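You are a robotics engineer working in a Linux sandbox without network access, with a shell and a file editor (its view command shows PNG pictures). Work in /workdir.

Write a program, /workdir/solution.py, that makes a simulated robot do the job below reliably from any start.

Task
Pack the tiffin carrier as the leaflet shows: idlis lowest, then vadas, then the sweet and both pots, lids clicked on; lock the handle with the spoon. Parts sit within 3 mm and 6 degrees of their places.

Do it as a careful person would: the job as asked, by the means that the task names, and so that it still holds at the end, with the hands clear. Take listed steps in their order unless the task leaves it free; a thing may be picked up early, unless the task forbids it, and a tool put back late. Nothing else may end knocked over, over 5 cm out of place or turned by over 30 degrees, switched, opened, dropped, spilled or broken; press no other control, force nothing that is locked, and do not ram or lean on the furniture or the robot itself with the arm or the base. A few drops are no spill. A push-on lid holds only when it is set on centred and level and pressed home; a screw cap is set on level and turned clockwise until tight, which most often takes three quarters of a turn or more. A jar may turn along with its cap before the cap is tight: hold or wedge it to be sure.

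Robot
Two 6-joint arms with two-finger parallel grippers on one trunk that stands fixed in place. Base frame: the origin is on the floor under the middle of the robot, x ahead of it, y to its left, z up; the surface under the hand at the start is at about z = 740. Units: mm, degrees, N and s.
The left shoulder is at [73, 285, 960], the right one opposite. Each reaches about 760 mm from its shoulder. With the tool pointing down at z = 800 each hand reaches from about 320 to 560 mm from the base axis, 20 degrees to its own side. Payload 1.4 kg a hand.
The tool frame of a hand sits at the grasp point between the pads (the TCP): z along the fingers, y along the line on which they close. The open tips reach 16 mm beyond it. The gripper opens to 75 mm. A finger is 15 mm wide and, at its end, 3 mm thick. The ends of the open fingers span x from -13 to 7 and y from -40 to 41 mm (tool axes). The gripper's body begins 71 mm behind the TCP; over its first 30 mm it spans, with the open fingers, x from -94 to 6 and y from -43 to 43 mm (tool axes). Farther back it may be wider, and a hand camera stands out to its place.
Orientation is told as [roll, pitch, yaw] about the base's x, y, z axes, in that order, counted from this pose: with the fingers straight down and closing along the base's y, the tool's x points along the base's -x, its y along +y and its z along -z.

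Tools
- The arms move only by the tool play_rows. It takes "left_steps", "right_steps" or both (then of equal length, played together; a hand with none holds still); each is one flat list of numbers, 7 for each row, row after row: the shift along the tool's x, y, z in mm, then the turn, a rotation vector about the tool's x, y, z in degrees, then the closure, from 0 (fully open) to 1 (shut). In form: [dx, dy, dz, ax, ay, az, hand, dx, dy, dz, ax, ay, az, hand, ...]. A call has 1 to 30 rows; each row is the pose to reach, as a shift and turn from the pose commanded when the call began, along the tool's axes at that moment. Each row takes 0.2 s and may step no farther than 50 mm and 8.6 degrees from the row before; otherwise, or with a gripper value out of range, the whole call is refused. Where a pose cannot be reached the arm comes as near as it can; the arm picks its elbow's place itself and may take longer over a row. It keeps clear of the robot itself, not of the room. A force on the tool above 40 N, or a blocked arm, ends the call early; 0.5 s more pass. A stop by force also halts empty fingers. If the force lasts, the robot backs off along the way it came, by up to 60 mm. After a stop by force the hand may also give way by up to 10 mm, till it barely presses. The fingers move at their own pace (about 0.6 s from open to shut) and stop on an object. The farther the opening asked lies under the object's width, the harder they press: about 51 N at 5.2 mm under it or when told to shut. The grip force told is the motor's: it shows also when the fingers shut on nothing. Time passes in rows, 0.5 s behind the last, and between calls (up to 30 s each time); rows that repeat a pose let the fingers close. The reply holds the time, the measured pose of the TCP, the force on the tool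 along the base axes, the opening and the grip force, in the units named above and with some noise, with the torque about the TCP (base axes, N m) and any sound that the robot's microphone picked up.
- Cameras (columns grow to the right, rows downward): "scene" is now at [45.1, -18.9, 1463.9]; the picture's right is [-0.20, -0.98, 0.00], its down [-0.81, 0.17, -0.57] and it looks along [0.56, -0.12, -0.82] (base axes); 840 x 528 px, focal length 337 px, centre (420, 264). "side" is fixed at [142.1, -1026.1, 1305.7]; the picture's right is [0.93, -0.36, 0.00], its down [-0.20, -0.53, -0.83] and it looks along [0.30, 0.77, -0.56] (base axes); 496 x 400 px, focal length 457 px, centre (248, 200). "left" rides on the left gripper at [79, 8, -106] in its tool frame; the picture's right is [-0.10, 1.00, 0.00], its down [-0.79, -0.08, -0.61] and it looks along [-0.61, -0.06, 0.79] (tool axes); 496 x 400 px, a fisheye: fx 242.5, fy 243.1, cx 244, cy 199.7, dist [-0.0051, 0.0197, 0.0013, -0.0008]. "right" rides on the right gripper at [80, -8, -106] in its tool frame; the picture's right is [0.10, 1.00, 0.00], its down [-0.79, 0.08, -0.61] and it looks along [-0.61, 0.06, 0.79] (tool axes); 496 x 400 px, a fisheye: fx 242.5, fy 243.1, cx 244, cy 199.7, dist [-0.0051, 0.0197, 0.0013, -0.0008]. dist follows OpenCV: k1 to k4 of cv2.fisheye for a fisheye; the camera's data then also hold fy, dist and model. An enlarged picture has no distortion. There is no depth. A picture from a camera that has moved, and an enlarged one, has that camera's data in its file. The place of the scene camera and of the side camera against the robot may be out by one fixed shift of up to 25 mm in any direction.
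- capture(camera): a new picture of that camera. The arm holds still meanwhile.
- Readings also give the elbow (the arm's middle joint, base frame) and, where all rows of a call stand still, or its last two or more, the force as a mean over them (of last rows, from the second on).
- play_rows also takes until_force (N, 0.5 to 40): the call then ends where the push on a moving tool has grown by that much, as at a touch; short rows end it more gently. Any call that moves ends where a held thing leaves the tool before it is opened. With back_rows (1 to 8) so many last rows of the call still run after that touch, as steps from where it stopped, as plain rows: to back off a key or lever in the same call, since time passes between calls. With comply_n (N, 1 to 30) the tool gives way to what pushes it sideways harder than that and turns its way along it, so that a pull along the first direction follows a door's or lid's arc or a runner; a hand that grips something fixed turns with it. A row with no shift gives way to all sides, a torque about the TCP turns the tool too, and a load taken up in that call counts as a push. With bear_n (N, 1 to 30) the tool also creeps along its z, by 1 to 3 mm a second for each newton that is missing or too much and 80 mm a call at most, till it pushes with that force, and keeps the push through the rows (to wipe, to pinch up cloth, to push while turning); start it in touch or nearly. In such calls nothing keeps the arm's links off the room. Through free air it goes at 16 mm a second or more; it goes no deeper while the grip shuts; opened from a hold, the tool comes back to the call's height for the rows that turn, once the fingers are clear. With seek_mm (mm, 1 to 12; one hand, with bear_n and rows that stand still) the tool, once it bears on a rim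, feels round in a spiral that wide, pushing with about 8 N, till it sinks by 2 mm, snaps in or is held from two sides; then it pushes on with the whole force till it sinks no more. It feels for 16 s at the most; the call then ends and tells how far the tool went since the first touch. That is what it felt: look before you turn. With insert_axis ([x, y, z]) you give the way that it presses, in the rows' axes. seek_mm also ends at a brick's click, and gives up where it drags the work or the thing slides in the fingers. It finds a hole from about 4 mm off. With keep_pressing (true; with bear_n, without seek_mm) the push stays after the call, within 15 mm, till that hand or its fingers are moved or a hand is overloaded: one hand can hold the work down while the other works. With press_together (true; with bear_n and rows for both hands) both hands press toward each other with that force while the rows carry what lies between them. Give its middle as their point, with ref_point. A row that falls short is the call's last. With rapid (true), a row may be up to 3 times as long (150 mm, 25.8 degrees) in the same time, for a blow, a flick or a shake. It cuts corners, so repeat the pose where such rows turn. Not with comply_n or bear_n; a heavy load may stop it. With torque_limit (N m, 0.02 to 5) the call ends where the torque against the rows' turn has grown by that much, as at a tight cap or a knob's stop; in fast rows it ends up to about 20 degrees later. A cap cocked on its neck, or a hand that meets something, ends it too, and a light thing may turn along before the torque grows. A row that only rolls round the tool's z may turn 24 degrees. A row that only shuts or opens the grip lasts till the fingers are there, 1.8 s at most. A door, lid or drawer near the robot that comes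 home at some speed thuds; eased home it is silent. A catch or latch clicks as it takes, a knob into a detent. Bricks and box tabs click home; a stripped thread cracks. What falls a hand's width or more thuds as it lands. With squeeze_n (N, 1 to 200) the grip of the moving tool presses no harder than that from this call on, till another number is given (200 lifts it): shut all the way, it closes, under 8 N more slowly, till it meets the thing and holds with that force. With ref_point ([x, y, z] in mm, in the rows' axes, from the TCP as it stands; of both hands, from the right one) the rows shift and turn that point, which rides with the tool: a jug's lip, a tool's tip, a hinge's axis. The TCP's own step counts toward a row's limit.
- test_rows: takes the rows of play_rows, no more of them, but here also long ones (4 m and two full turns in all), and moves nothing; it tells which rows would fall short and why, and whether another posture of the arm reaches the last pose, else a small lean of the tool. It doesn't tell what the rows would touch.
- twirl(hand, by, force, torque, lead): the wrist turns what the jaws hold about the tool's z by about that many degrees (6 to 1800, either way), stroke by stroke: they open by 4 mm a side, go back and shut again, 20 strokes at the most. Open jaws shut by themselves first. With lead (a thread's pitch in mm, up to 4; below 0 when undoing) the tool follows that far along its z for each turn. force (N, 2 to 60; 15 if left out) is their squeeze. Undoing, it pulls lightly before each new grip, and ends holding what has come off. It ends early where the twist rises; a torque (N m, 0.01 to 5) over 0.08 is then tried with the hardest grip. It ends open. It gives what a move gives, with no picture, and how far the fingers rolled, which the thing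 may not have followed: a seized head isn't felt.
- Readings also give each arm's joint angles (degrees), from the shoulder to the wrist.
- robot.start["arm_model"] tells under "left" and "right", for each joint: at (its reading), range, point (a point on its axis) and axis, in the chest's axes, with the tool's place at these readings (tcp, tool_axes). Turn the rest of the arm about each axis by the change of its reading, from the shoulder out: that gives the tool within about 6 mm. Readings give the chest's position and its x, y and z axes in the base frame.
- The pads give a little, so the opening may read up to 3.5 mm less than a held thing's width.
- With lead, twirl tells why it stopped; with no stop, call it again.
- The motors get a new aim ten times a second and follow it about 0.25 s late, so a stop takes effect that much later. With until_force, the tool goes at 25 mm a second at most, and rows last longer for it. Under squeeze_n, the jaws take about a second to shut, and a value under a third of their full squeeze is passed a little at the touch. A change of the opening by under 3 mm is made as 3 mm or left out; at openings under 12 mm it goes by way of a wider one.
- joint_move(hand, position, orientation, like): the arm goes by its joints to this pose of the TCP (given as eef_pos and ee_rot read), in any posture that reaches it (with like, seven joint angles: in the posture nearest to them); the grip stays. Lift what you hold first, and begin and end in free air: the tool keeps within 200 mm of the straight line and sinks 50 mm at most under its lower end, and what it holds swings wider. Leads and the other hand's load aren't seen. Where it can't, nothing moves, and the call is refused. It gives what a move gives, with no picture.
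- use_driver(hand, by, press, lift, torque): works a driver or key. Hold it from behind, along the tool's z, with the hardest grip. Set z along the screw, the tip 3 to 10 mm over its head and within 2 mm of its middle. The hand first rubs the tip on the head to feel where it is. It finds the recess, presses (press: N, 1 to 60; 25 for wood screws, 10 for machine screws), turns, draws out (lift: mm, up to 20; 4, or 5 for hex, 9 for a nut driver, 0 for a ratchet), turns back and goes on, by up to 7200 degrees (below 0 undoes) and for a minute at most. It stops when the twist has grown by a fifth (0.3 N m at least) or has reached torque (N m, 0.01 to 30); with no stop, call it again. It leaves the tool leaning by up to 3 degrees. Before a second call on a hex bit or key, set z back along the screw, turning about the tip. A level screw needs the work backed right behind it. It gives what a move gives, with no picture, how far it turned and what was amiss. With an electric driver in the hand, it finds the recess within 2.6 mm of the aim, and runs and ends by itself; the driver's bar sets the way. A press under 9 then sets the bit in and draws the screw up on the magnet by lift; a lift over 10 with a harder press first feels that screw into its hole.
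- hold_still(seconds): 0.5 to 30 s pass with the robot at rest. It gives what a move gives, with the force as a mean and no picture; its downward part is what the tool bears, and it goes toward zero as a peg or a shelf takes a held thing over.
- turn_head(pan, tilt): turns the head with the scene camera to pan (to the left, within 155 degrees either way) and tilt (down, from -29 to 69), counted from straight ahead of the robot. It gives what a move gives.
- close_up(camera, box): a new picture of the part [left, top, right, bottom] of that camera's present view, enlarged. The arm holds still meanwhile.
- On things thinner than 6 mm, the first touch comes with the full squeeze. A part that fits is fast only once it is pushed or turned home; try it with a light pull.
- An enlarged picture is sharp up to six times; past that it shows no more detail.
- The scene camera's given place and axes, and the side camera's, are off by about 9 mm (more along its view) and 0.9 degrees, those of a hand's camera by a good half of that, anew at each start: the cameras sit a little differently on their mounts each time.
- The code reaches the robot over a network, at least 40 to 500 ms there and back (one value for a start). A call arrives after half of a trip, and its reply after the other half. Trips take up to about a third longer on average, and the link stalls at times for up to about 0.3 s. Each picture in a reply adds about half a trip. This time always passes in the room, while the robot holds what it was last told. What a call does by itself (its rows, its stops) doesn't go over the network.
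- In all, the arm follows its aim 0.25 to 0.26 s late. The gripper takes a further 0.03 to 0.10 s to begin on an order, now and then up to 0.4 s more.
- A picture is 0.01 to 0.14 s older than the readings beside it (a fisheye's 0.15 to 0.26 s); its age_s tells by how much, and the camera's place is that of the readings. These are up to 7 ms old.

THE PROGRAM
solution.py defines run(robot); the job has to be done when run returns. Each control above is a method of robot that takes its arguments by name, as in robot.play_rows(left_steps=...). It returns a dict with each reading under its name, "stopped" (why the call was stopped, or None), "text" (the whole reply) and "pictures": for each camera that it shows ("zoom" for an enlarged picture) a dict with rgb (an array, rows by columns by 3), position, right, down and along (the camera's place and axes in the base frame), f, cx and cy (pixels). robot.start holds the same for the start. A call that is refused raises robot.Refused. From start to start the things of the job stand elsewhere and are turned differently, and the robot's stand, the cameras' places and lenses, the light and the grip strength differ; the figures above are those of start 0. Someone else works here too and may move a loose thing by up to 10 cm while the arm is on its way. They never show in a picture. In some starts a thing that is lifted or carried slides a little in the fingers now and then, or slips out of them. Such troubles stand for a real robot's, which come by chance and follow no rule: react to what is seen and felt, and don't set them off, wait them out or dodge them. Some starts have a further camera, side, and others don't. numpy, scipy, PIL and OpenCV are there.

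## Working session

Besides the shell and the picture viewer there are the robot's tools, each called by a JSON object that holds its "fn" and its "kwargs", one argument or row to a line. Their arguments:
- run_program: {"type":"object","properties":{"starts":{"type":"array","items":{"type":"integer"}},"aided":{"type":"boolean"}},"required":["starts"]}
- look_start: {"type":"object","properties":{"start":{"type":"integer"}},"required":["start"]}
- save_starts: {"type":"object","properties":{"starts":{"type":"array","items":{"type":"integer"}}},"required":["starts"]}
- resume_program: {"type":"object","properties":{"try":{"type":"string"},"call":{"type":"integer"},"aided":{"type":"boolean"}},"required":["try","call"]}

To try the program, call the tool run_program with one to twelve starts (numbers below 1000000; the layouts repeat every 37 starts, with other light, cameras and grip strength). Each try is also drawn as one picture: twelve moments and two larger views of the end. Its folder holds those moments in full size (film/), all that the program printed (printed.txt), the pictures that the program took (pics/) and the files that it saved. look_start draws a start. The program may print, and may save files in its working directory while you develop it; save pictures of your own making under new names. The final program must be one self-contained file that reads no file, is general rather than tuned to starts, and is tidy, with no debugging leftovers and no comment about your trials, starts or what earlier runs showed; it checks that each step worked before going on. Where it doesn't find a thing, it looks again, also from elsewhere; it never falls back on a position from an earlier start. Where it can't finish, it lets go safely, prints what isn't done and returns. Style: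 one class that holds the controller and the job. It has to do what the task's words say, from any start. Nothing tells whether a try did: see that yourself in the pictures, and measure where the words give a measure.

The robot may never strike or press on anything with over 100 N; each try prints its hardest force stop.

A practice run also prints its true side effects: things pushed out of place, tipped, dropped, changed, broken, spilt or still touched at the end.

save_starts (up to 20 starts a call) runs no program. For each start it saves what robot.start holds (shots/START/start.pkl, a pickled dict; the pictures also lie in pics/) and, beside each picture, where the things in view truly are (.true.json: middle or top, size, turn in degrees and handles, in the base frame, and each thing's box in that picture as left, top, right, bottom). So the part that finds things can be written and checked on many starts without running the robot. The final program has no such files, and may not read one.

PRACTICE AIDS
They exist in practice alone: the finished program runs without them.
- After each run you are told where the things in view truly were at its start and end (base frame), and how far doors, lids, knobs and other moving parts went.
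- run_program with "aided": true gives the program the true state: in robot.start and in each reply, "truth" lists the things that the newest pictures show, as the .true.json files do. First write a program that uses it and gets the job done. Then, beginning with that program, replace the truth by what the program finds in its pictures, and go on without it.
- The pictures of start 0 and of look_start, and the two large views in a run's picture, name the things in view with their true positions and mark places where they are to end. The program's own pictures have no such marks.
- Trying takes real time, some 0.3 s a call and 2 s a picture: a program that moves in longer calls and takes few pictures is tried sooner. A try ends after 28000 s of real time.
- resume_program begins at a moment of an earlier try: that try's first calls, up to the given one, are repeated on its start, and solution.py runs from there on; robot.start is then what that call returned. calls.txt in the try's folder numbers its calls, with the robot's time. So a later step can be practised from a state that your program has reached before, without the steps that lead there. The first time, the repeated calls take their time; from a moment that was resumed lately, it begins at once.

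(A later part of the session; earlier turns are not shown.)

```bash
cd /workdir; cat src/c_parts.py; sed -n 1,290p src/h_look.py
```

```text
# ---------------------------------------------------------------- the parts of the carrier and the things round it

TABLE = 740.0
TIN_HEIGHT, TIN_PITCH, TIN_FLOOR, BASE_FLOOR = 52.0, 46.0, 6.0, 4.0
UPRIGHT_X, UPRIGHT_TOP = 61.0, 186.0
CAP_SEAT, LID_SEAT, HANDLE_SEAT, SPOON_SEAT = 22.7, 142.0, 166.0, 168.5
SOFT = 1.5  # the squeeze that is asked for with food; the fingers pass it by a few newtons
CAKES, FOOD = ("idli", "vada"), ("idli", "vada", "laddoo", "pot")
SPOON_HOME, SPOON_TIP, SPOON_NECK = 18.6, 97.0, -53.0
# Places in a tin, whose x runs from upright to upright.
BACK, FRONT_LEFT, FRONT_RIGHT = np.array([[0, 30, TIN_FLOOR], [-26, -15, TIN_FLOOR], [26, -15, TIN_FLOOR]])


def marked(colour, height, *patches, yaws=(0,), ignored=(), inland=12, guesses=(0,), least=0.0):
    """What a thing shows from above: patches of a colour at a height, to be tried at these turns.

    guesses are further turns at which the thing's outline is then tried; least is what both fits have to add up to.
    """
    return SimpleNamespace(colour=colour, height=height, patches=patches, yaws=yaws, ignored=ignored, inland=inland,
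                           guesses=guesses, least=least)


def part(solids, mark, count=1, period=0, edges=(), bodies=(), skin=None, grips=(), width=0.0, opening=0.0,
         least_gap=None, squeeze=40.0, growth=0.35, off_tone=0.0, pinch=None, spun=False, righting=None, lever=None):
    """period: degrees after which it looks the same (0: round); spun: its mark does not tell how it is turned.

    width, opening and squeeze belong to its grips; righting brings a toppled thing to where it drops back onto its foot.
    """
    corners, backhand_grips = np.vstack(solids), []
    if pinch is not None:
        grips = [pinch.grip(tilt, side, 0) for tilt in (0, 10, 18, 26, 32, 38, 44, 50, 54)
                 for side in range(-pinch.side, pinch.side + 1, 4)]
        backhand_grips = [pinch.grip(tilt, 0, -2) for tilt in (-14, -24, -34)]
    skin = np.vstack([skin_of(solid) for solid in solids]) if skin is None else skin
    return SimpleNamespace(
        planes=np.array([planes_of(solid) for solid in solids]), mark=mark, count=count, period=period,
        edges=np.vstack(list(edges) + [np.zeros((0, 16))]), bodies=bodies, skin=skin, grips=list(grips),
        width=width, least_gap=width - 7 if least_gap is None else least_gap, opening=opening,
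        squeeze=squeeze, growth=growth, off_tone=off_tone, pinch=pinch, height=corners[:, 2].max(),
        radius=np.hypot(*corners[:, :2].T).max(), breadth=corners[:, 1].max(), spun=spun, righting=righting,
        lever=lever, backhand_grips=backhand_grips,
        footprint=corners[ConvexHull(corners[:, :2]).vertices] * [1, 1, 0])


def grip(point, pad, yaw, tilt, side=0.0):
    """The tool's pose that brings the pads' point (x, z) to a point of a part."""
    R = aimed(yaw, tilt, side)
    return pose(point - R @ [pad[0], 0, pad[1]], R)


def pinched(height, pad, play, side=0):
    """How a round thing is held: at a height, by a point of the pads give or take, and how far askew at most."""
    return SimpleNamespace(play=play, side=side,
                           grip=lambda tilt, askew, off: grip(height * UP, (pad[0] + off, pad[1]), 0, tilt, askew))


def levered(point, length, tilts, swings, squeeze, press):
    """How a flat thing is turned over: held at a point so far from its end (toward -x), at one of these tilts.

    The hand then swings over to one of the swings, and presses that end so many millimetres on the table.
    """
    pads = [(4, 15 - (point[2] - 0.4 - 2.5 * np.sin(tilt * DEG)) / np.cos(tilt * DEG)) for tilt in tilts]
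    return SimpleNamespace(end=np.array([point[0] - length, 0, 0]), length=length, swings=swings, squeeze=squeeze, press=press,
                           grips=[grip(np.array(point), pad, 180, tilt) for pad, tilt in zip(pads, tilts)])


def frame_shape():
    inner, outer, half, head, shoulder = UPRIGHT_X - 1.35, UPRIGHT_X + 1.35, 8.6, 4.9, 179.4
    upright = np.vstack([box((inner, outer), (-half, half), (8, shoulder)), box((inner, outer), (-head, head), (UPRIGHT_TOP,))])
    top = [face(rectangle(inner, outer, -head, head, UPRIGHT_TOP), skip=[0, 2], weight=3)]
    for sign, x in ((-1, inner), (1, outer)):
        slope = [[inner, sign * head, UPRIGHT_TOP], [outer, sign * head, UPRIGHT_TOP],
                 [outer, sign * half, shoulder], [inner, sign * half, shoulder]]
        eye = [[x, -5.1, 170.7], [x, 5.1, 170.7], [x, 5.1, 177.1], [x, -5.1, 177.1]]
        top += [face(slope, EITHER, unit([0, sign * (UPRIGHT_TOP - shoulder), half - head]), skip=[0, 2], weight=2),
                face(eye, EITHER, np.array([sign, 0, 0]), weight=2)]
    return part(both_ends([upright]) + [lathe([(62, 0), (62, 2)], 20)], marked("steel", 4, circle(61, 0)), period=180,
                edges=[face(circle(62.6, 3.6))] + both_ends(top), bodies=[(b, EITHER, 0.4) for b in both_ends([upright])],
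                skin=np.vstack([skin_of(b) for b in both_ends([upright])] + [circle(62.6, 4, 60)]),
                grips=[grip(np.array([UPRIGHT_X, 0, 165]), (-3, 2), yaw, tilt)
                       for yaw in (90, -90, 0, 180) for tilt in (0, 15, 30, 42, 54)],
                width=17, least_gap=1.1, opening=42, spun=True)


def tin_shape():
    lugs = both_ends([box((57, 67), (y - 1.5, y + 1.5), (30, 43)) for y in (-11.35, 11.35)])
    tops = both_ends([face(rectangle(60, 67.2, y - 1.6, y + 1.6, 43), skip=[3], weight=2) for y in (-11.35, 11.35)])
    rings = [circle(56.7, z, 110 if z > 50 else 60) for z in (TIN_HEIGHT, 45, 38, 30, 22, 15, 8)]
    return part(wall(56.5, 57, 0, 50) + [lathe([(56, 0), (56, TIN_FLOOR - 1.5)], 20)], marked("steel", TIN_HEIGHT, circle(56, 0)),
                count=3, period=180, edges=tops + [face(circle(55.6, 51.7, 60), hole=True, weight=0.6)],
                bodies=[(lathe([(57.75, 49.6), (57.45, TIN_HEIGHT)]), BRIGHT, 1)], off_tone=0.35,
                skin=np.vstack(rings + [skin_of(lug, 6) for lug in lugs]),
                grips=[grip(57 * along(at) + TIN_HEIGHT * UP, (-8, -7), at + way, tilt)
                       for at in (40, 55, 70, 80, 90, 100, 110, 125, 140) for way in (90, -90)
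                       for tilt in (0, 12, 22, 32, 42, 52, 60)],
                width=3, least_gap=1.1, opening=26, spun=True)


def handle_shape(toppled=False):
    bar = lathe([(6.1, -45.7), (7.1, -44.2), (7.1, 44.2), (6.1, 45.7)], 16)[:, ::-1] + 42 * UP
    solids = [box((-69, 69), (-13.7, 13.7), (0, 3)), lathe([(7, -46), (7, 46)], 12)[:, ::-1] + 42 * UP]
    mark = marked("black", 7 if toppled else 42, rectangle(-44, 44, -6, 6, 0), yaws=range(0, 180, 5))
    if toppled:
        plate, lying = box((-69, 69), (-13.8, 13.8), (0, 4.6)), pose((0, 41.4, 14.4), turn(0, 102))
        return part([moved(lying, solid) for solid in solids], mark, period=360, spun=True, width=14, opening=32,
                    bodies=[(moved(lying, bar), DARK, 1), (moved(lying, plate), EITHER, 0.7)],
                    righting=pose(5 * UP, turn(0, 20)) @ inverse(lying),
                    grips=[grip(7 * UP, (0, 9.6 + tilt / 13 + side / 4), yaw, tilt, side * np.cos(yaw * DEG))
                           for side, yaw, tilt in product((8, 0), (0, 180), (0, 12, 24))])
    slot = face(rectangle(UPRIGHT_X - 2.5, UPRIGHT_X + 2.5, -9.4, 9.4, 4.6), hole=True, weight=2)
    return part(solids, mark, period=180,
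                edges=[face(rectangle(-69.1, 69.1, -13.8, 13.8, 4.6))] + both_ends([slot]), bodies=[(bar, DARK, 0.7)],
                grips=[grip(42 * UP, (-2, 5), 0, tilt, side) for tilt in (0, 10, 20, 30, 40) for side in (0, -15, 15, -30, 30)],
                width=14, opening=40)


def spoon_shape():
    stem = np.array([[SPOON_NECK, -4.1], [91, -4.1], [SPOON_TIP, -2], [SPOON_TIP, 2], [91, 4.1], [SPOON_NECK, 4.1]])
    bowl = np.vstack([circle(15 * np.cos(a), 5.9 + 1.7 * np.sin(a), 32, (-74.8, 0), 22 / 15) for a in (-0.8, 0, 0.8)])
    return part([box((SPOON_NECK, SPOON_TIP), (-4, 4), (3, 5)), np.vstack([circle(14, z, 16, (-75, 0), 1.5) for z in (2, 5)])],
                marked("steel", 16, np.c_[stem, np.zeros(6)], circle(14, 0, 16, (-75, 0), 1.5), yaws=range(0, 360, 5)),
                period=360,
                edges=[face(np.c_[stem, np.full(6, 5.4)], skip=[5])], bodies=[(bowl, BRIGHT, 0.7)],
                grips=[grip(np.array([-25, 0, 3.5]), (1, 13), yaw, tilt, side)
                       for side in (0, 7, -7, 14, -14) for yaw in (0, 180) for tilt in (0, 10, 20, 30)[:2 if side else 4]],
                width=8, opening=30, lever=levered((30, 0, 2.5), 127, (22, 17), (-79, -74), 40, 5))


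def cake_shape(radius, height, shoulder, colour, tone, off_tone):
    return part([lathe([(radius - 3, 3), (radius - 3, height - 4)], 16)], marked(colour, height / 2, circle(radius - 3, 0)),
                count=3, bodies=[(lathe(cushion(radius, height, shoulder)), tone, 1)],
                skin=lathe(cushion(radius, height, shoulder)[4::2], 32),
                pinch=pinched(11, (1.5, 12.5), 1.5, 8), width=47.2, opening=64, squeeze=SOFT, growth=0.4, off_tone=off_tone)


def cap_shape(base):
    """A pot's lid: alone, or at this height on the pot that it is clicked to."""
    return part([lathe([(22, 0), (22, base + 9)], 16)], marked("blue", base + 8, circle(21, 0)), count=2,
                bodies=[(lathe([(23.7, base), (23.7, base + 9.7), (22.9, base + 10.5)]), BLUE, 1)],
                skin=np.vstack([lathe([(23.3, base + 1), (23.3, base + 10)], 32), circle(12, base + 10, 12)]
                               + [circle(21, z, 32) for z in np.arange(2, base, 10)]),
                pinch=pinched(base + 5.5, (1.5, 13), 3), width=46, opening=64, squeeze=8,
                lever=levered((0, 0, 5.5), 24, (44, 38), (-42, -38), 2, 12))


def toppled_shape(shape, tilt, rocked, mark, **more):
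    """A small round thing that lies at this tilt with its top toward x; from the tilt rocked it drops back."""
    def lying_at(angle):
        T = pose(rotation=turn(1, angle))
        corners = moved(T, np.vstack([body for body, _, _ in shape.bodies]))
        return shifted(T, -np.array([moved(T, 0.5 * shape.height * UP)[0], 0, corners[:, 2].min()]))

    lying = lying_at(tilt)
    bodies = [(moved(lying, body), tone, 1) for body, tone, _ in shape.bodies]
    middle = moved(lying, 16 * UP)
    return part([moved(lying, lathe([(19, 1), (19, shape.height - 2)], 16))], mark, period=360, bodies=bodies,
                skin=np.vstack([skin_of(body) for body, _, _ in bodies]), righting=lying_at(rocked) @ inverse(lying),
                grips=[grip(middle, (0, 9), yaw, slant, side) for side in (0, 18, -18, 34, -34) for yaw, slant in (
                    (180, 34), (180, 44), (0, -18), (0, -28), (0, 10), (180, 10), (0, 34))],
                width=shape.width, opening=shape.opening, squeeze=shape.squeeze, off_tone=0.8, **more)


def leaflet_shape():
    sheet = np.vstack([box((0, 8), (-215, 215), (0,)), box((150, 200), (-215, 215), (0, 265))])
    foot = marked("steel", 0, rectangle(0, 50, -213, 213, 0), yaws=range(-60, 61, 4),
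                  ignored=[rectangle(40, 90, -250, 250, 0)], inland=60)
    return part([sheet], foot, period=360, skin=skin_of(sheet, 14))


SHAPES = {
    "frame": frame_shape(), "tin": tin_shape(), "handle": handle_shape(), "spoon": spoon_shape(),
    "idli": cake_shape(23.8, 23, 0.54, "steel", BRIGHT, 0.85), "vada": cake_shape(23.8, 21, 0.48, "fried", BROWN, 0.5),
    "lid": part([lathe([(57, 0), (57, 6)], 20), lathe([(10, 6), (10, 23)], 12)], marked("steel", 8, circle(57, 0)),
                edges=[face(circle(58.3, 7.5)), face(circle(11.1, 23.7, 16), EITHER)],
                skin=np.vstack([circle(r, 7.5, int(r * 1.4)) for r in (58, 45, 32, 20)] + [lathe([(11, 15), (11, 24)], 16)]),
                pinch=pinched(16.5, (1, 11), 0), width=22, opening=48),
    "pot": part([lathe([(20, 0), (20, 28)], 16)], marked("chutney", 26, circle(16, 0)), count=2,
                edges=[face(circle(21.3, 29.9)), face(circle(20, 29.9), GREY, hole=True)], growth=0.2, off_tone=0.7,
                bodies=[(lathe([(20.2, 0), (21, 1), (21, 28)]), EITHER, 0.6)], skin=lathe([(21, 10), (21, 20), (21, 30)], 32),
                pinch=pinched(23, (0, 10), 4.5), width=42, opening=60, squeeze=12),
    "cap": cap_shape(0),
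    "laddoo": part([lathe([(19, 3), (19, 27)], 16)], marked("orange", 26, circle(16, 0)),
                   bodies=[(lathe([(19.5, 14.5), (19.9, 19), (19.2, 25.5), (14.7, 30.5), (8, 35.5)]), YELLOW, 1),
                           (lathe([(17.5, 0), (23, 15.5)]), RED, 0.7)], off_tone=0.9,
                   skin=lathe([(21, 6), (23.5, 16), (19.5, 25), (10, 35)], 32),
                   pinch=pinched(16, (1, 10.5), 2.5), width=46.8, opening=64, squeeze=SOFT),
    "tray": part([box((-88, 88), (-130, 130), (0, 2))], marked("green", 8, rectangle(-86, 86, -128, 128, 0), yaws=range(0, 180, 5)),
                 period=180,
                 skin=np.vstack([skin_of(box(xs, ys, (10, 11)), 8) for xs, ys in (
                     ((-88, -84), (-130, 130)), ((84, 88), (-130, 130)), ((-88, 88), (-130, -126)), ((-88, 88), (126, 130)))])),
    "rest": part([box((-62, 62), (-17, 17), (0, 5))], None, count=0),
    "leaflet": leaflet_shape(),
}
CLOSED_POT = cap_shape(CAP_SEAT)
TOPPLED = {
    "handle": handle_shape(toppled=True),
    "pot": toppled_shape(SHAPES["pot"], 90, 33, marked("steel", 28, circle(14, 0), guesses=range(0, 180, 20), least=1.3),
                         edges=[face(circle(21, 0)[:, ::-1] + [end, 0, 21], EITHER, unit([end, 0, 0]), weight=0.5)
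                                for end in (-14, 15)]),
    "laddoo": toppled_shape(SHAPES["laddoo"], 67, 20, marked("orange", 26, circle(14, 0), guesses=range(0, 360, 24)),
                            least_gap=32),
}
# Where shut fingers are laid on a thing to pull it, the surest way first: so far ahead of its middle and so high,
# their tips so far beyond that point, and aimed so far below it.
PULLS = {"tin": [(51, TIN_HEIGHT, 15, 0)], "lid": [(-11, 23.7, 9, 12), (38, 7.5, 0, 30)], "frame": [(30, 4, 0, 30)],
         "cap": [(4, 10.5, 0, 12)], "pot": [(-20, 30, 7, 8)], "laddoo": [(-7, 35.5, 6, 8)],
         "idli": [(-15, 22, 7, 7)], "vada": [(-15, 20, 7, 7)]}

    # ------------------------------------------------------------ looking

    def picture(self, camera, centre=None, half=0.0):
        """A picture for which the camera stood still."""
        for _ in range(3):
            lens = self.snapshot(camera, centre, half)
            if camera not in HANDS or np.abs(to_vector(inverse(camera_pose(lens)) @ self.reading(camera) @ self.mounts[camera])
                                             / [4, 4, 4, 0.45, 0.45, 0.45]).max() < 1:
                break
            self.note("moving", camera)
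            self.send(camera, [self.command[camera]] * 2, {})
        return smoothed(lens)

    def snapshot(self, camera, centre, half):
        """A whole picture, or one enlarged to half millimetres round a point."""
< truncated lines 226-253 >
...t.score > least and fit.surprise < 36 else None

        best = attempt()
        if body.kind and (best is None or best.score < 0.62 or best.surprise > 14):
            known, held = self.world.covariance.copy(), body in self.held.values()
            slide = 2.5 if body.parent in self.tins else 6
            self.world.loosen(self.frame if body in self.tins else body,
                              [3, 3, 6, 4, 4, 5] if held else [slide, slide, 0.2, 0.1, 0.1, 5])
            wider = attempt()
            if (wider and wider.line.share > 0.6 * held
                    and wider.score > (max(best.score + 0.08 * (best.surprise < 14), 0.5) if best else 0.55)):
                best = wider
            else:
                self.world.covariance = known
        if best:
            self.world.update(body, eye, best.change, best.information)
        return best

    def look(self, camera, things, centre=None, half=0.0, least=0.42):
        """Takes a picture and measures these things in it, in turn; returns those that were found."""
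        lens, screens = self.picture(camera, centre, half), self.screens(camera)
        return [thing for thing in things if self.measure(camera, lens, thing, thing.shape, screens, least)]

    def look_at(self, camera, thing, least=0.42):
        """Looks closely at one thing; returns whether it is there."""
        middle = moved(thing.pose, 0.5 * thing.shape.height * UP)
        doubt = np.sqrt(np.trace(self.world.spread(thing, self.cameras[camera])[:3, :3]))
        half = np.hypot(thing.shape.radius, 0.5 * thing.shape.height) + 22 + 2 * doubt
        lens, screens = self.picture(camera, middle, half), self.screens(camera)
        if not self.measure(camera, lens, thing, thing.shape, screens, least):
            return False
        if thing.shape.spun and thing.parent is None:
            yaw, gain = best_turn(lens, thing.shape, inverse(self.cameras[camera].pose) @ thing.pose)
            if abs(yaw) > 5 and gain > 0.06:
                self.world.rename(thing, pose(yaw=yaw))
                self.world.loosen(thing, [2, 2, 0, 0, 0, 3])
                self.measure(camera, lens, thing, thing.shape, screens)
        return True

    def loose(self, *kinds):
        """The things of these kinds that are not yet packed."""
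        return [thing for thing in self.things if thing.kind in kinds and thing.parent is None]

    def rest_on(self, thing, support, height, within=0.3):
        """Takes in that a thing stands level at this height on the table (None) or on another thing."""
        local = thing.pose if support is None else inverse(support.pose) @ thing.pose
        self.world.constrain(thing, support, pose(np.r_[local[:2, 3], height], yaw=heading(local[:, 0])),
                             [self.FREE, self.FREE, within, within / 2, within / 2, self.FREE])

    def turn_head(self, pan, tilt):
        self.take_in(self.robot.turn_head(pan=pan, tilt=tilt))
        self.lenses["scene"] = self.picture("scene")
        self.world.put(self.cameras["scene"], camera_pose(self.lenses["scene"]), [14, 14, 14, 0.8, 0.8, 0.8])

    def sightings(self, kinds, camera):
        """Finds things of these kinds on the table, each place once, the surest first; mislaid ones may have toppled."""
        eye, zooms, trials = self.cameras[camera].pose, [], []
        view = PlanView(self.picture(camera), eye)
        self.view = self.view if camera in HANDS else view
        space = view.space([thing for thing in self.loose(*SHAPES) if thing.kind not in kinds and thing.kind != "tray"], False)
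        toppled = [(kind, shape) for kind, shape in TOPPLED.items() if kind in kinds and kind in self.mislaid]
        for kind, shape in [(kind, SHAPES[kind]) for kind in kinds] + toppled:
            barred = [(self.frame.position, 75) for _ in self.tins[:1]] + [(place, 22) for place in self.refuted.get(kind, ())]
            count = shape.count + 3 * (kind in ("handle", "spoon")) + 4 * (kind in self.mislaid)
            for score, T in view.candidates(shape.mark, max(count, 5 * (kind in ("tin", "lid", "frame")))):
                if not shape.grips:
                    trials.append((2 + score, kind, shape, T, None))
                    continue
                if (shape.righting is not None and space(T[:3, 3])[0] < 2) or any(
                        np.linalg.norm((T[:3, 3] - centre)[:2]) < radius for centre, radius in barred):
                    continue
                T = raised(T, {"spoon": 11, "idli": 4, "vada": 4}.get(kind, 0))
                middle = moved(T, shape.mark.height * UP)
                zoom = next((lens for at, lens in zooms if np.linalg.norm(project(lens, moved(inverse(eye), middle))
                                                                        - at) < 120), None)
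                if zoom is None:
                    zoom = self.picture(camera, middle, shape.radius + 60 if camera in HANDS else 200)
                    zooms.append((project(zoom, moved(inverse(eye), middle)), zoom))
                fit, T = max((recognise(zoom, eye, shape, T @ pose(yaw=yaw)) for yaw in shape.mark.guesses), key=lambda tried: tried[0])
                self.note("sighting", kind, shape.righting is not None, fit, score, T[:3, 3], heading(T[:, 0]))
                if fit > max(0.4, shape.mark.least - score):
                    trials.append((fit + 0.3 * score, kind, shape, T, zoom))
        found = []
        for _, kind, shape, T, zoom in sorted(trials, key=lambda trial: -trial[0]):
            room = SHAPES[kind].count - sum(thing.kind == kind and thing.parent is not None for thing in self.things)
            sight = unit(T[:3, 3] + shape.mark.height * UP - eye[:3, 3])
            if sum(kind == other.kind for other in found) < room and all(
                    np.linalg.norm(sight - other.sight) > 0.025 or not (zoom and other.zoom) for other in found):
                found.append(SimpleNamespace(kind=kind, shape=shape, pose=T, zoom=zoom, sight=sight))
        return found

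    def survey(self, kinds, camera="scene"):
        """Brings the list of things up to date with one camera; returns the things it saw."""
        for hand in () if camera in HANDS else HANDS:
            self.park(hand)
        eye, seen = self.cameras[camera], []
        sightings = self.sightings(kinds, camera)
        apart = lambda thing, found: np.linalg.norm((thing.position - found.pose[:3, 3])[:2])
        for found in sorted(sightings, key=lambda found: min((apart(t, found) for t in self.loose(found.kind)), default=0)):
            known = [thing for thing in self.loose(found.kind) if thing not in seen]
            thing = min(known, key=lambda thing: apart(thing, found), default=None)
            if thing is None:
                thing = self.world.add(Body(found.pose, kind=found.kind), np.ones(6))
                self.things.append(thing)
            seen.append(thing)
            if known and found.zoom is None:
                continue
            thing.shape = found.shape if thing.kind in TOPPLED else thing.shape
            self.world.put(thing, inverse(eye.pose) @ found.pose, [8, 8, 8, 2, 2, 3], eye)
            self.world.attach(thing, None)
            self.stand(thing)
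            if found.zoom is not None:
                self.measure(camera, found.zoom, thing, thing.shape, ())
        return seen

    def stand(self, thing):
        """Takes in at what height a loose thing stands: on the table, on the tray or on the spoon's rest."""
        height = 0.0
        for below in self.loose("tray", "rest"):
            local = moved(inverse(below.pose), thing.position)
            if below is not thing and (np.abs(local[:2]) < below.shape.footprint[:, :2].max(0)).all():
                height = {"tray": 4.0, "rest": 11.0}[below.kind]
        if thing.kind == "spoon" and not self.loose("rest"):
            height = 11.0
        self.rest_on(thing, None, TABLE + height, 0.6 if height else 0.25)

    def find_all(self):
        """Finds every thing of the job, from other places of the head if need be."""
        kinds = sorted((kind for kind, shape in SHAPES.items() if shape.count), key=lambda kind: bool(SHAPES[kind].grips))
        for pan, tilt in self.HEAD_POSES:
            self.turn_head(pan, tilt)
            self.survey(kinds)
            missing = [kind for kind in kinds if len(self.loose(kind)) < SHAPES[kind].count]
            if not missing:
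                self.frame = self.loose("frame")[0]
                rest = self.world.add(Body(self.loose("spoon")[0].pose @ pose((17, 0, -11)), kind="rest"), np.zeros(6))
                self.things.append(rest)
                return
        raise Trouble("did not find: " + ", ".join(missing))

    def find_again(self, thing):
        """Looks for a thing with the head, then with the hands: behind the carrier, and where it last was."""
        alike = ("tin", "lid") if self.tins else ("tin", "lid", "frame")
        kinds, last = alike if thing.kind in alike else (thing.kind,), np.r_[thing.position[:2], TABLE]
        self.mislaid.add(thing.kind)
        for attempt, (pan, tilt) in enumerate(self.HEAD_POSES):
            if attempt:
                self.turn_head(pan, tilt)
            if thing in self.survey(kinds):
                return
        hidden = self.frame.position + 115 * along(heading(self.frame.position - self.cameras["scene"].position))
        for centre in (hidden, last) if self.tins else (last,):
            for hand in self.nearer_first(centre):
                azimuth = heading(centre - SHOULDER[hand]) - 15 * np.sign(SHOULDER[hand][1])
                ways = [aimed(azimuth + swing, tilt)[:, 2] for swing, tilt in product((-10, 10), (12, 24, 36))]
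                with suppress(Trouble):
                    self.make_way(hand)
                    self.travel(hand, self.viewpoint(hand, centre, ways, (280, 340, 400)))
                    if thing in self.survey(kinds, hand):
                        return
        self.refuted.clear()
        raise Trouble(f"lost the {thing.kind}")

    @staticmethod
    def nearer_first(point):
        return sorted(HANDS, key=lambda hand: np.linalg.norm(point - SHOULDER[hand]))

    def side_view(self, thing, bearings, height, half):
        """A slanting picture of a thing along one of these bearings from its x, and its pose in the camera's axes.

        None if the thing is not where it was.
        """
        middle, axis = thing.position + height * UP, heading(thing.pose[:, 0])
        ways = [aimed(axis + bearing, tilt)[:, 2] for bearing, tilt in product(bearings, (42, 52))]
        ways = [way for way in ways if np.linalg.norm((middle - 130 * way - self.frame.position)[:2]) > 85
                and (middle - 110 * way)[0] > BODY[0, 0] + 10]
        hand = self.nearer_first(middle)[0]
        self.make_way(hand)
        self.travel(hand, self.viewpoint(hand, middle, ways, (180, 230)))
        if not self.sure_of(hand, thing):
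            return None
        return self.picture(hand, thing.position + height * UP, half), inverse(self.cameras[hand].pose) @ thing.pose

    def find_mouth(self, pot):
        """Looks along a lying pot, and counts its x toward the end that shows the chutney."""
        view = self.side_view(pot, (-35, 0, 35, 145, 180, 215), 21, 45)
        if view is None:
            return False
        lens, T = view
        end = np.sign(inverse(T)[0, 3])
        pixels = project(lens, moved(T, circle(6, 0, 12)[:, ::-1] + [14 * end, 0, 25]))
        red, green, blue = np.median(sample(lens["image"], pixels[None])[0], axis=0) + 3
        self.note("mouth", end, green ** 2 / red / blue, np.array([red, green, blue]))
        if (green ** 2 > 1.7 * red * blue) != (end > 0):
            self.world.rename(pot, pose(yaw=180))
        return True

    def lies_face_down(self, thing):
        """Whether a spoon or a pot's lid lies on its face; None if it is not where it was."""
        bearings = (-110, -90, -70, 70, 90, 110) if thing.kind == "spoon" else range(0, 360, 45)
        view = self.side_view(thing, bearings, 5, thing.shape.radius + 12)
        return view and FACE_DOWN[thing.kind](*view)

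    def find_stack(self):
        """Finds the frame with its tins again, should it have been moved."""
        for hand in HANDS:
            self.park(hand)
        top = ([self.tins[-1]] + [thing for thing in self.things if thing.kind == "lid" and thing.parent])[-1]
        for doubt in (0, 35):
            self.world.loosen(self.frame, [doubt, doubt, 0, 0, 0, 0])
            if self.look_at("scene", top) and self.look_at("scene", self.frame):
                return
        raise Trouble("lost the carrier")

    def viewpoint(self, hand, centre, ways, distances, avoid=np.zeros((0, 3))):
        """The tool pose with most room from which the camera sees a point along one of these ways."""
        points, mount, options = np.vstack([self.obstacles(hand), avoid]), self.cameras[hand].local, []
        azimuth = heading(centre - SHOULDER[hand])
        for way, distance, off_axis, yaw in product(ways, distances, (6, 18), range(-90, 91, 15)):
            sight, across = turn(1, -off_axis) @ UP, along(azimuth + yaw + 90)
            R = Rotation.align_vectors([unit(way), across], [sight, (0, 1, 0)], [np.inf, 1])[0].as_matrix()
            T = pose(centre - distance * unit(way) - R @ mount[:3, 3], R)
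            options.append((0.03 * abs(yaw) + 0.02 * distance + 0.01 * strayed(self.arms[hand].pose, T), T))
        best, best_value = None, -np.inf
        for cost, T in sorted(options, key=lambda option: option[0]):
            room = min(self.clearance(hand, T, self.arms[hand].gap, points), 25) if 25 - cost > best_value else 0
            if room > 8 and room - cost > best_value:
                best, best_value = T, room - cost
        if best is None:
            raise Trouble(f"no place for the {hand} camera to look from")
        return best

    def calibrate(self, hand):
        """Learns how the camera sits on the hand and how far the joints are off their readings."""
        arm, inward = self.arms[hand], -20 if hand == "left" else 10
        self.make_way(hand)
        for i, (swing, yaw, tilt, side) in enumerate(((0, 0, 12, 0), (0, 55, 24, 0), (0, -55, 24, 0), (10, 0, 30, 20))):
            polar = [inward + swing, 340 + 2 * tilt, 35, yaw, tilt, side]
            self.travel(hand, shifted(from_polar(polar), SHOULDER[hand]))
            if i < 3:
                self.set_gap(hand, (18, 45, 72)[i])
                lens = self.picture(hand, moved(arm.pose, [-8, 0, -5]), 30 + 0.8 * arm.gap)
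                self.measure(hand, lens, arm, finger_outline(arm.gap), (), least=0.5)
            near = [thing for thing in self.things if thing.shape.grips
                    and np.linalg.norm(thing.position - self.cameras[hand].position) < 520]
            rank = {"tin": 0, "lid": 0, "cap": 1, "laddoo": 1, "frame": 1, "handle": 2}
            self.look(hand, sorted(near, key=lambda thing: rank.get(thing.kind, 3)))
```

```bash
cd /workdir; python dev/build.py; wc -l solution.py; cp solution.py /tmp/sol_v2.py; cp -r src /tmp/src_c15
```

```text
2715 lines; longest 136 ; over 130: 4
2714 solution.py
```

```bash
cd /workdir; grep -n "righting\|tumbled\|lies_face_down\|turn_up" src/*.py; sed -n '/def right_up/,/^    def /p;/def set_upright/,/^    def /p' src/*.py | head -80; cat dev/t_rec.py | head -60
```

```text
src/c_parts.py:26:         least_gap=None, squeeze=40.0, growth=0.35, off_tone=0.0, pinch=None, spun=False, righting=None, lever=None):
src/c_parts.py:29:    width, opening and squeeze belong to its grips; righting brings a toppled thing to where it drops back onto its foot.
src/c_parts.py:42:        radius=np.hypot(*corners[:, :2].T).max(), breadth=corners[:, 1].max(), spun=spun, righting=righting,
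src/c_parts.py:109:                    righting=pose(5 * UP, turn(0, 20)) @ inverse(lying),
src/c_parts.py:159:                skin=np.vstack([skin_of(body) for body, _, _ in bodies]), righting=lying_at(rocked) @ inverse(lying),
src/g_control.py:39:        self.body_margin, self.mislaid, self.tumbled, self.refuted, self.doubted = 5.0, set(), set(), {}, (None, None)
src/h_look.py:112:                if (shape.righting is not None and space(T[:3, 3])[0] < 2) or any(
src/h_look.py:123:                self.note("sighting", kind, shape.righting is not None, fit, score, T[:3, 3], heading(T[:, 0]))
src/h_look.py:241:    def lies_face_down(self, thing):
src/i_carry.py:158:        way = ways and self.way_to_table(thing, ways, self.all_ways(wanted, ("right",)), thing.shape.righting)
src/i_carry.py:182:    def turn_up(self, thing):
src/i_carry.py:187:        face_down = self.lies_face_down(thing)
src/i_carry.py:189:            self.tumbled.remove(thing)
src/i_carry.py:216:            if thing.shape.righting is not None:
src/i_carry.py:219:            if thing in self.tumbled and thing.shape.lever:
src/i_carry.py:220:                self.turn_up(thing)
src/i_carry.py:394:        pulls = PULLS.get(thing.kind, ()) if thing.shape.righting is None else [(-8, thing.shape.height, 9, 8)]
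src/j_job.py:480:            self.tumbled.add(cap)
src/j_job.py:674:        self.tumbled.add(thing)
exec(open('/workdir/dev/core.py').read())
class R:
    def __init__(s,P): s.P=P; s.start=pickle.load(open('/workdir/shots/0/start.pkl','rb')); s.n=0
    def turn_head(s,**k): return s.start
    def capture(s,camera): return dict(pictures={camera:s.P[0]})
    def close_up(s,camera,box):
        s.n+=1; c=s.P[0]; u=(np.array(box[:2])+box[2:])/2; r=np.array([[(u[0]-c["cx"])/c["f"],(u[1]-c["cy"])/c["f"],1]])*1000
        return dict(pictures=dict(zoom=min(s.P[1:],key=lambda z:np.abs((project(z,r)[0]-[420,264])/[420,264]).max())))
F=None
for s,(P,tr) in survey_data().items():
    if len(P)<5 or (len(sys.argv)>1 and str(s) not in sys.argv[1:]): continue
    r=R(P); J=TiffinPacker(r); J.park=lambda h:0; t0=time.time()
    try: J.find_all()
    except Trouble as e: print(e)
    pairs=[(t,min(J.loose(KIND[t['name']]),key=lambda b:np.linalg.norm(b.position[:2]-t['centre'][:2]),default=None)) for t in tr]
    pairs=[p for p in pairs if p[1]]
    e=np.array([b.position[:2]-t['centre'][:2] for t,b in pairs]); m=np.median(e,0)
    print(s,round(time.time()-t0),r.n,'shift',m,[(b.kind,(d-m).round()) for (t,b),d in zip(pairs,e) if np.linalg.norm(d-m)>12],
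      [(b.kind[0],round(wrap(heading(b.pose[:,0])-t['yaw']-180,b.shape.period))) for t,b in pairs if b.shape.period],
      [(b.kind,b.position[:2].round(),round(heading(b.pose[:,0]))) for b in J.loose('leaflet')],flush=True)
```

```bash
cd /workdir; sed -n 1,330p src/j_job.py
```

```text
    # ------------------------------------------------------------ the job: frame and tins

    def choose(self, kind):
        """The thing that the present step is about: the nearest one of its kind, and the same on a new attempt."""
        if self.current is None:
            self.current = min(self.loose(kind), key=lambda thing: np.linalg.norm(thing.position - self.frame.position))
        return self.current

    def in_way(self, spaces):
        """How far each thing is from being in the way of the work at the frame's place."""
        (centre, radius), (side, side_radius) = self.keep_free()
        return {thing: min(space(centre)[0] - radius, space(side)[0] - side_radius if thing.shape.height > 26 else self.FREE)
                for thing, space in spaces.items()}

    def spaces(self):
        return {thing: self.view.space([thing], edge=False) for thing in self.things if thing is not self.frame}

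    def choose_frame_place(self):
        """Where both arms can work on the frame, with few things in the way."""
        duties = [("left", grip(BACK + [0, 0, height], (2, 13), 90, 30)) for height in (20, 130)]
        duties += [("right", grip(np.array([20, -53, 262]), (-8, -7), 200, 30))]
        duties += [("right", grip(FRONT_RIGHT + [0, 0, 160], (0, 10), 150, 12))]
        duties += [("right", grip(np.array([x, 0, SPOON_SEAT]), (4, 14), 180, 38)) for x in (75, 230)]
        spaces, edge, options = self.spaces(), self.view.space([]), []
        for x, y, yaw in product(range(330, 521, 10), range(-190, 111, 10), (-12, 0, 12, 24, 34)):
            spot = self.frame_place = pose((x, y, TABLE), yaw=heading([x, y] - SHOULDER["left"][:2]) - 90 + yaw)
            margin = min(joint_margin(self.joints(hand, spot @ T)) for hand, T in duties)
            if margin < 0 or edge(spot[:3, 3])[0] < 80:
                continue
            gaps = self.in_way(spaces)
            in_way = [thing for thing, gap in gaps.items() if gap < 12]
            tight = min([gaps[thing] for thing in in_way if not thing.shape.grips] + [12])
            spoon_room = self.clearance("right", spot @ duties[-1][1], 14, np.zeros((0, 3)))
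            if tight > 1 and spoon_room > 8 and not any(thing.kind == "leaflet" for thing in in_way):
                room = min(gap for gap in gaps.values() if gap >= 12)
                options.append((0.7 * min(margin, 24) + 2 * min(margin, 5) + 0.2 * min(room, 40) + 0.5 * min(spoon_room, 20)
                                + 0.7 * tight - sum(30 if thing.kind in CAKES else 5 for thing in in_way) - 0.1 * abs(yaw), spot))
        if not options:
            raise Trouble("no place for the frame within reach of both arms")
        self.frame_place = max(options, key=lambda option: option[0])[1]

    def set_up_frame(self):
        self.choose_frame_place()
        spot = self.frame_place
        for _ in range(10):
            gaps = self.in_way(self.spaces())
            thing = min((thing for thing in gaps if thing.shape.grips), key=gaps.get)
            if gaps[thing] < 9:
                self.move_aside(thing)
                continue
            hand, turned = self.fetch(self.frame, lambda: spot, 30)
            self.put_on_table(hand, spot @ turned)
            if self.frame_is_set_up():
                return
        raise Trouble("could not set the frame in its place")

    def frame_is_set_up(self):
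        """Counts the empty frame's axes like those of its place; returns whether it stands there."""
        if self.frame.pose[:3, 0] @ self.frame_place[:3, 0] < 0:
            self.world.rename(self.frame, pose(yaw=180))
        return strayed(self.frame.pose, self.frame_place) < 10

    def approach(self, hand, goal, watch):
        """Travels toward a pose, and looks before it would enter a tight place."""
        self.travel(hand, goal(), enter=False)
        if self.miss(hand, goal()) > 18:
            watch()

    def lower(self, hand, place, stages, watch):
        """Leads a load toward its place in stages, lining it up anew at each; returns False if it is held up.

        A stage is how far from the place it lies, along the frame's axes, and how closely it has to be met.
        After the first there is no room for large corrections.
        """
        for i, (offset, within) in enumerate(stages):
            goal = lambda: shifted(self.tool_for(hand, place()), self.frame.pose[:3, :3] @ offset)
            if self.miss(hand, goal()) > 5 and not self.feel(hand, goal()):
                return False
            for _ in range(3):
                self.world.loosen(self.held[hand], [0.3] * 6)
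                watch()
                miss = self.miss(hand, goal())
                if i and miss > 8:
                    return False
                self.reach(hand, goal(), within, step=3)
                if miss < within + 2:
                    break
        return True

    def insert(self, hand, place, stages, watch):
        """Leads a load through its stages, anew from above if it is held up."""
        load = self.held[hand]
        for _ in range(3):
            if self.lower(hand, place, stages, watch):
                return
            self.lift_clear(hand)
            self.nudged()
            self.world.loosen(load, [2] * 6)
            self.look_at_load(hand)
            poses = [shifted(self.tool_for(hand, place()), self.frame.pose[:3, :3] @ offset) for offset, _ in stages]
            if self.room_along(hand, poses + [self.tool_for(hand, place())], self.arms[hand].gap, self.things_skin()) < 1:
                break
        raise Trouble(f"the {load.kind} does not go to its place")

    def seat(self, hand, place, depth=5.0, trims=0):
        """Sets the load down from just above its place, and trims so many times what it then lies beside that."""
        goal = self.tool_for(hand, place)
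        command = raised(goal, -depth)
        for _ in range(1 + trims):
            self.glide(hand, command, step=1.5)
            short = (goal[:3, 3] - self.arms[hand].position) * [1, 1, 0]
            self.note("seat", self.arms[hand].position - goal[:3, 3])
            if np.linalg.norm(short) < 0.6:
                break
            command = shifted(command, np.clip(short, -2, 2))

    def nudged(self):
        """Allows for the frame having slid a little under a touch."""
        self.world.loosen(self.frame, [1.2, 1.2, 0, 0, 0, 0.8])

    def watcher(self, cameras, things, centre, half, marks=1):
        """A function that measures things from these cameras round a point of the frame.

        The first so many things are the marks, of which one must be seen.
        """
        def watch():
            seen = [thing for camera in cameras for thing in self.look(camera, things, moved(self.frame.pose, centre), half)]
            if not any(thing in seen for thing in things[:marks]):
                raise Trouble(f"the {things[0].kind} is not where it was")
        return watch

    def leave_on_frame(self, hand, turned, rise, extra):
        """Lets go of a part of the carrier, which from now on goes with the frame."""
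        thing = self.held[hand]
        self.release(hand, rise, extra)
        self.world.attach(thing, self.frame)
        self.world.rename(thing, turned)
        self.world.loosen(thing, [1, 1, 2, 1.5, 1.5, 1])
        self.nudged()

    def confirm_seat(self, hand, thing, seen, height):
        """Checks that a part was seen lying level in the middle of the frame at this height."""
        off = to_vector(pose(-height * UP) @ thing.local)
        self.note(thing.kind, "off", off)
        if thing not in seen:
            self.fallen = hand, thing
        if thing not in seen or (np.abs(off[:3]) > [4, 4, 2.8]).any() or lean(thing.local) > 2.5:
            raise Trouble(f"the {thing.kind} is not seated")
        self.rest_on(thing, self.frame, height)

    def stack_tin(self, level):
        if not self.tins and not self.frame_is_set_up():
            self.set_up_frame()
        tin, frame = self.choose("tin"), self.frame
        floor = BASE_FLOOR + level * TIN_PITCH
        over = UPRIGHT_TOP - floor
        upright_grips = [grip for grip in tin.shape.grips if lean(grip) > 147]
        hand, turned = self.fetch(tin, lambda: raised(frame.pose, floor), over + 20, grips=upright_grips)
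        place = lambda: raised(frame.pose, floor) @ turned
        aside = 32 * np.sign((turned @ inverse(tin.local))[1, 3])

        def watch():
            if frame not in self.look(hand, [tin, frame] + self.tins[-1:], moved(tin.pose, 10 * UP), 105) and \
                    tin.position[2] > TABLE + UPRIGHT_TOP and not self.look_at("scene", frame):
                raise Trouble("the frame is not where it was")

        # The tin's lower edge goes down beside the uprights' tops, where it cannot catch on them.
        stages = [((0, aside, over + 16), 2), ((0, aside, over - 16), 2), ((0, 0, over - 16), 1.5), ((0, 0, 10), 1.2)]
        self.travel(hand, self.tool_for(hand, frame.pose @ pose((0, aside, floor + over + 18)) @ turned))
        self.insert(hand, place, stages, watch)
        self.seat(hand, place())
        self.leave_on_frame(hand, turned, 50, 14)
        self.confirm_seat(hand, tin, self.inspect(hand, tin, [frame]), floor)
        self.disregarded |= set(self.contents() if self.tins else ())
        self.tins.append(tin)

    def inspect(self, hand, top, others, wanted=None):
        """Looks down on the topmost part and on other things, from a second place too if the wanted one is not found.

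        Returns those that were found.
        """
        centre = moved(top.pose, 0.5 * top.shape.height * UP)
        azimuth, seen = heading(centre - SHOULDER[hand]), []
        for swings, tilts, least in (((0,), (6, 16, 26), 0.42), ((-50, 50), (14, 24), 0.34)):
            ways = [aimed(azimuth + swing, tilt)[:, 2] for swing, tilt in product(swings, tilts)]
            self.travel(hand, self.viewpoint(hand, centre, ways, (180, 220, 260)))
            seen += self.look(hand, [top] + others, centre, 85, least)
            if (wanted or top) in seen:
                break
        return seen

    # ------------------------------------------------------------ the job: what goes into the tins

    def contents(self):
        return [thing for thing in self.things if thing.parent is self.tins[-1]]

    @staticmethod
    def hands_for(piece):
        return ["left"] if piece.kind in CAKES else HANDS

    def way_to_shift(self, piece, move):
        """The grip with most room in which a piece can be moved by a little within its tin, or None."""
        points, best, best_value = self.things_skin([piece], piece.position), None, -self.FREE
        for way, S in product(self.all_ways(piece.shape.grips, self.hands_for(piece)), turns_of(piece.shape)):
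            T, cost = piece.pose @ S @ way.grip, 0.03 * abs(lean(way.grip) - 160)
            poses = [raised(shifted(T, share * move), rise) for rise in (0, 20, 45) for share in (0, 1)]
            room = min(self.room_along(way.hand, poses, self.opening(piece), points, floor=max(best_value + cost, 1)), 8)
            if room > max(best_value + cost, 1):
                best, best_value = SimpleNamespace(**vars(way), symmetry=S), room - cost
        self.note("shift", piece.kind, move, best_value)
        return best

    def set_in(self, thing, support, spot):
        """Sets a thing down in the topmost tin, at a spot of that tin or of a pot in it; returns the hand.

        One that lies in the tin near its spot is only just lifted.
        """
        tin = self.tins[-1]
        over, move = tin.position[2] + TIN_HEIGHT - moved(support.pose, spot)[2], moved(support.pose, spot) - thing.position
        way = self.way_to_shift(thing, move) if thing.parent is support and np.linalg.norm(move) < 8 else None
        only_shift = way is not None and self.grasp(thing, way)
        if only_shift:
            hand, turned = way.hand, pose(yaw=heading((inverse(tin.pose) @ thing.pose)[:, 0]))
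        else:
            hand, turned = self.fetch(thing, lambda: support.pose @ pose(spot), over + 15, self.hands_for(thing))
        place = lambda: support.pose @ pose(spot) @ turned
        watch = self.watcher([hand], [tin, thing] + self.contents(), tin.local[:3, 3] + 45 * UP, 85)
        if only_shift:
            self.glide(hand, raised(self.arms[hand].pose, 8), step=2)
            self.world.loosen(thing, [0.5] * 6)
            watch()
        else:
            # A thing whose place is close to the wall passes the rim a little farther in.
            outward = moved(inverse(self.frame.pose), place()[:3, 3]) * [1, 1, 0]
            inward = -unit(outward) * np.clip(np.linalg.norm(outward) + thing.shape.width / 2 - 50, 0, 3.2)
            self.approach(hand, lambda: raised(self.tool_for(hand, place()), over + 10), watch)
            self.insert(hand, place, [(inward + (over + 10) * UP, 1.3), (inward + 18 * UP, 1.3)], watch)
        self.reach(hand, raised(self.tool_for(hand, place()), 7), 0.7, step=3)
        self.seat(hand, place(), 3.5, trims=2)
        self.release(hand, over + 8, 4.5)
        self.world.attach(thing, tin)
        self.world.loosen(thing, [1.5, 1.5, 2, 3, 3, 1])
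        if support is tin:
            self.rest_on(thing, tin, TIN_FLOOR)
        self.nudged()
        return hand

    def check_tin(self, hand, thing):
        """Measures all that lies in the topmost tin; this thing must be among it."""
        for piece in self.contents():
            self.world.loosen(piece, [1, 1, 0, 0, 0, 0])
        others = [thing] + [piece for piece in self.contents() if piece is not thing]
        if thing not in self.inspect(hand, self.tins[-1], others, thing):
            self.fallen = hand, thing
            raise Trouble(f"the {thing.kind} does not lie in the tin as it should")

    def fork(self, cake, way, R, lift):
        """The pose in which both fingertips touch a cake, and by how many degrees the way lies within their V."""
        tips, across, rings = FORK @ R.T, np.cross(UP, way), cake.shape.bodies[0][0][::40]
        rise = lift - tips[..., 2].min()
        radii = np.interp(tips[..., 2] + rise, rings[:, 2], rings[:, 0], right=0)
        offsets = np.arange(-16, 16.1, 0.25)
        chords = radii ** 2 - (tips @ across - offsets[:, None, None]) ** 2
        ahead = np.where(chords > 0, tips @ way + np.sqrt(np.abs(chords)), -self.FREE).max(2)
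        i = 2 + np.abs(ahead[2:-2, 0] - ahead[2:-2, 1]).argmin()
        slopes = np.arctan(ahead[i + 2] - ahead[i - 2]) / DEG
        T = pose(cake.position - ahead[i].max() * way - offsets[i] * across + rise * UP, R)
        return T, min(slopes.max(), -slopes.min())

    def plan_push(self, cake, aim):
        """The stroke that brings a cake nearest to its aim with room for the hand: way, tool axes and height."""
        points, best = self.things_skin([cake], cake.position), (-20.0, None)
        for off in (0, 12, -12, 25, -25, 40, -40, 55, -55):
            way, length = along(heading(aim) + off), np.linalg.norm(aim) * np.cos(off * DEG)
            cost, path = 0.25 * abs(off), cake.position + np.outer(np.linspace(0, length, 8), way)
            apart = cdist(path[:, :2], np.reshape([piece.position[:2] for piece in self.contents() if piece is not cake], (-1, 2)))
            if (apart < np.minimum(cake.shape.width + 0.8, apart[0] - 0.2)).any():
                continue
            for yaw, tilt, side, lift in product((0, 8, -8, 16, -16), (30, 36, 42, 47), (0, 6, -6, 12, -12, 17, -17), (10, 13)):
                R = aimed(heading(-way) + yaw, tilt, side)
                if cost > 8 - best[0] or joint_margin(self.joints("left", pose(cake.position, R))) < 2:
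                    continue
                T, within = self.fork(cake, way, R, lift)
                bonus = 0.25 * min(within - 10, 0) - cost
                if within > 3:
                    stroke = [shifted(T, way * length), shifted(T, -3 * way), raised(T, 25), raised(T, 55)]
                    room = self.room_along("left", stroke, FORK_GAP, points, floor=max(best[0] - bonus, 1.5))
                    if room > max(best[0] - bonus, 1.5):
                        best = min(room, 8) + bonus, (way, R, lift)
        self.note("push", aim, best[0], *([heading(best[1][0]) - heading(aim), to_polar(pose(cake.position, best[1][1]))[4:],
                                          heading(-best[1][1][:, 0]) - heading(-best[1][0])] if best[1] else []))
        return best[1]

    def push(self, cake, spot, allowance):
        """Slides a cake toward a spot of its tin with the two left fingertips, which are led by an allowance.

        Returns how far the cake ends from where they should have brought it, or None if there is no room.
        """
        hand, arm, tin = "left", self.arms["left"], self.tins[-1]
        aim = lambda: (moved(tin.pose, spot) - cake.position) * [1, 1, 0]
        plan = self.plan_push(cake, aim())
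        if plan is None:
            return None
        way, R, lift = plan
        touch = lambda: shifted(self.fork(cake, way, R, lift)[0], -tin.pose[:3, :3] @ allowance)
        start = lambda height: raised(shifted(touch(), -3.5 * way), height)
        watch = self.watcher([hand], [tin, cake], tin.local[:3, 3] + 40 * UP, 85, marks=2)
        self.make_way(hand)
        self.set_gap(hand, FORK_GAP)
        self.approach(hand, partial(start, 50), watch)
        for height in (50, 18):
            if not self.feel(hand, start(height)):
                raise Trouble(f"something is in the way of the fingers beside the {cake.kind}")
            watch()
        self.reach(hand, start(18), 1.5)
        self.reach(hand, start(0), 0.8, step=3)
        first, stroke = touch(), aim() if abs(wrap(heading(aim()) - heading(way))) < 10 else way * (aim() @ way)
        end = command = shifted(first, stroke - 0.3 * way)
        for _ in range(4):
            self.glide(hand, command, step=1.5)
            short = (end[:3, 3] - arm.position) * [1, 1, 0.5]
            if np.linalg.norm(short[:2]) < 0.5 or short @ way < -0.2:
                break
            command = shifted(command, 0.8 * np.clip(short, -2, 2))
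        went = (arm.position - first[:3, 3]) * [1, 1, 0]
        self.note("pushed", went - stroke, self.reply["left_wrist_force"])
        self.play(hand, [raised(shifted(end, -back * way), height) for back, height in (
            (2, 0), (4, 1), (5, 4), (5, 9), (5, 16), (5, 26), (5, 38), (5, 50))])
        return self.check_slide(hand, cake, went)
```

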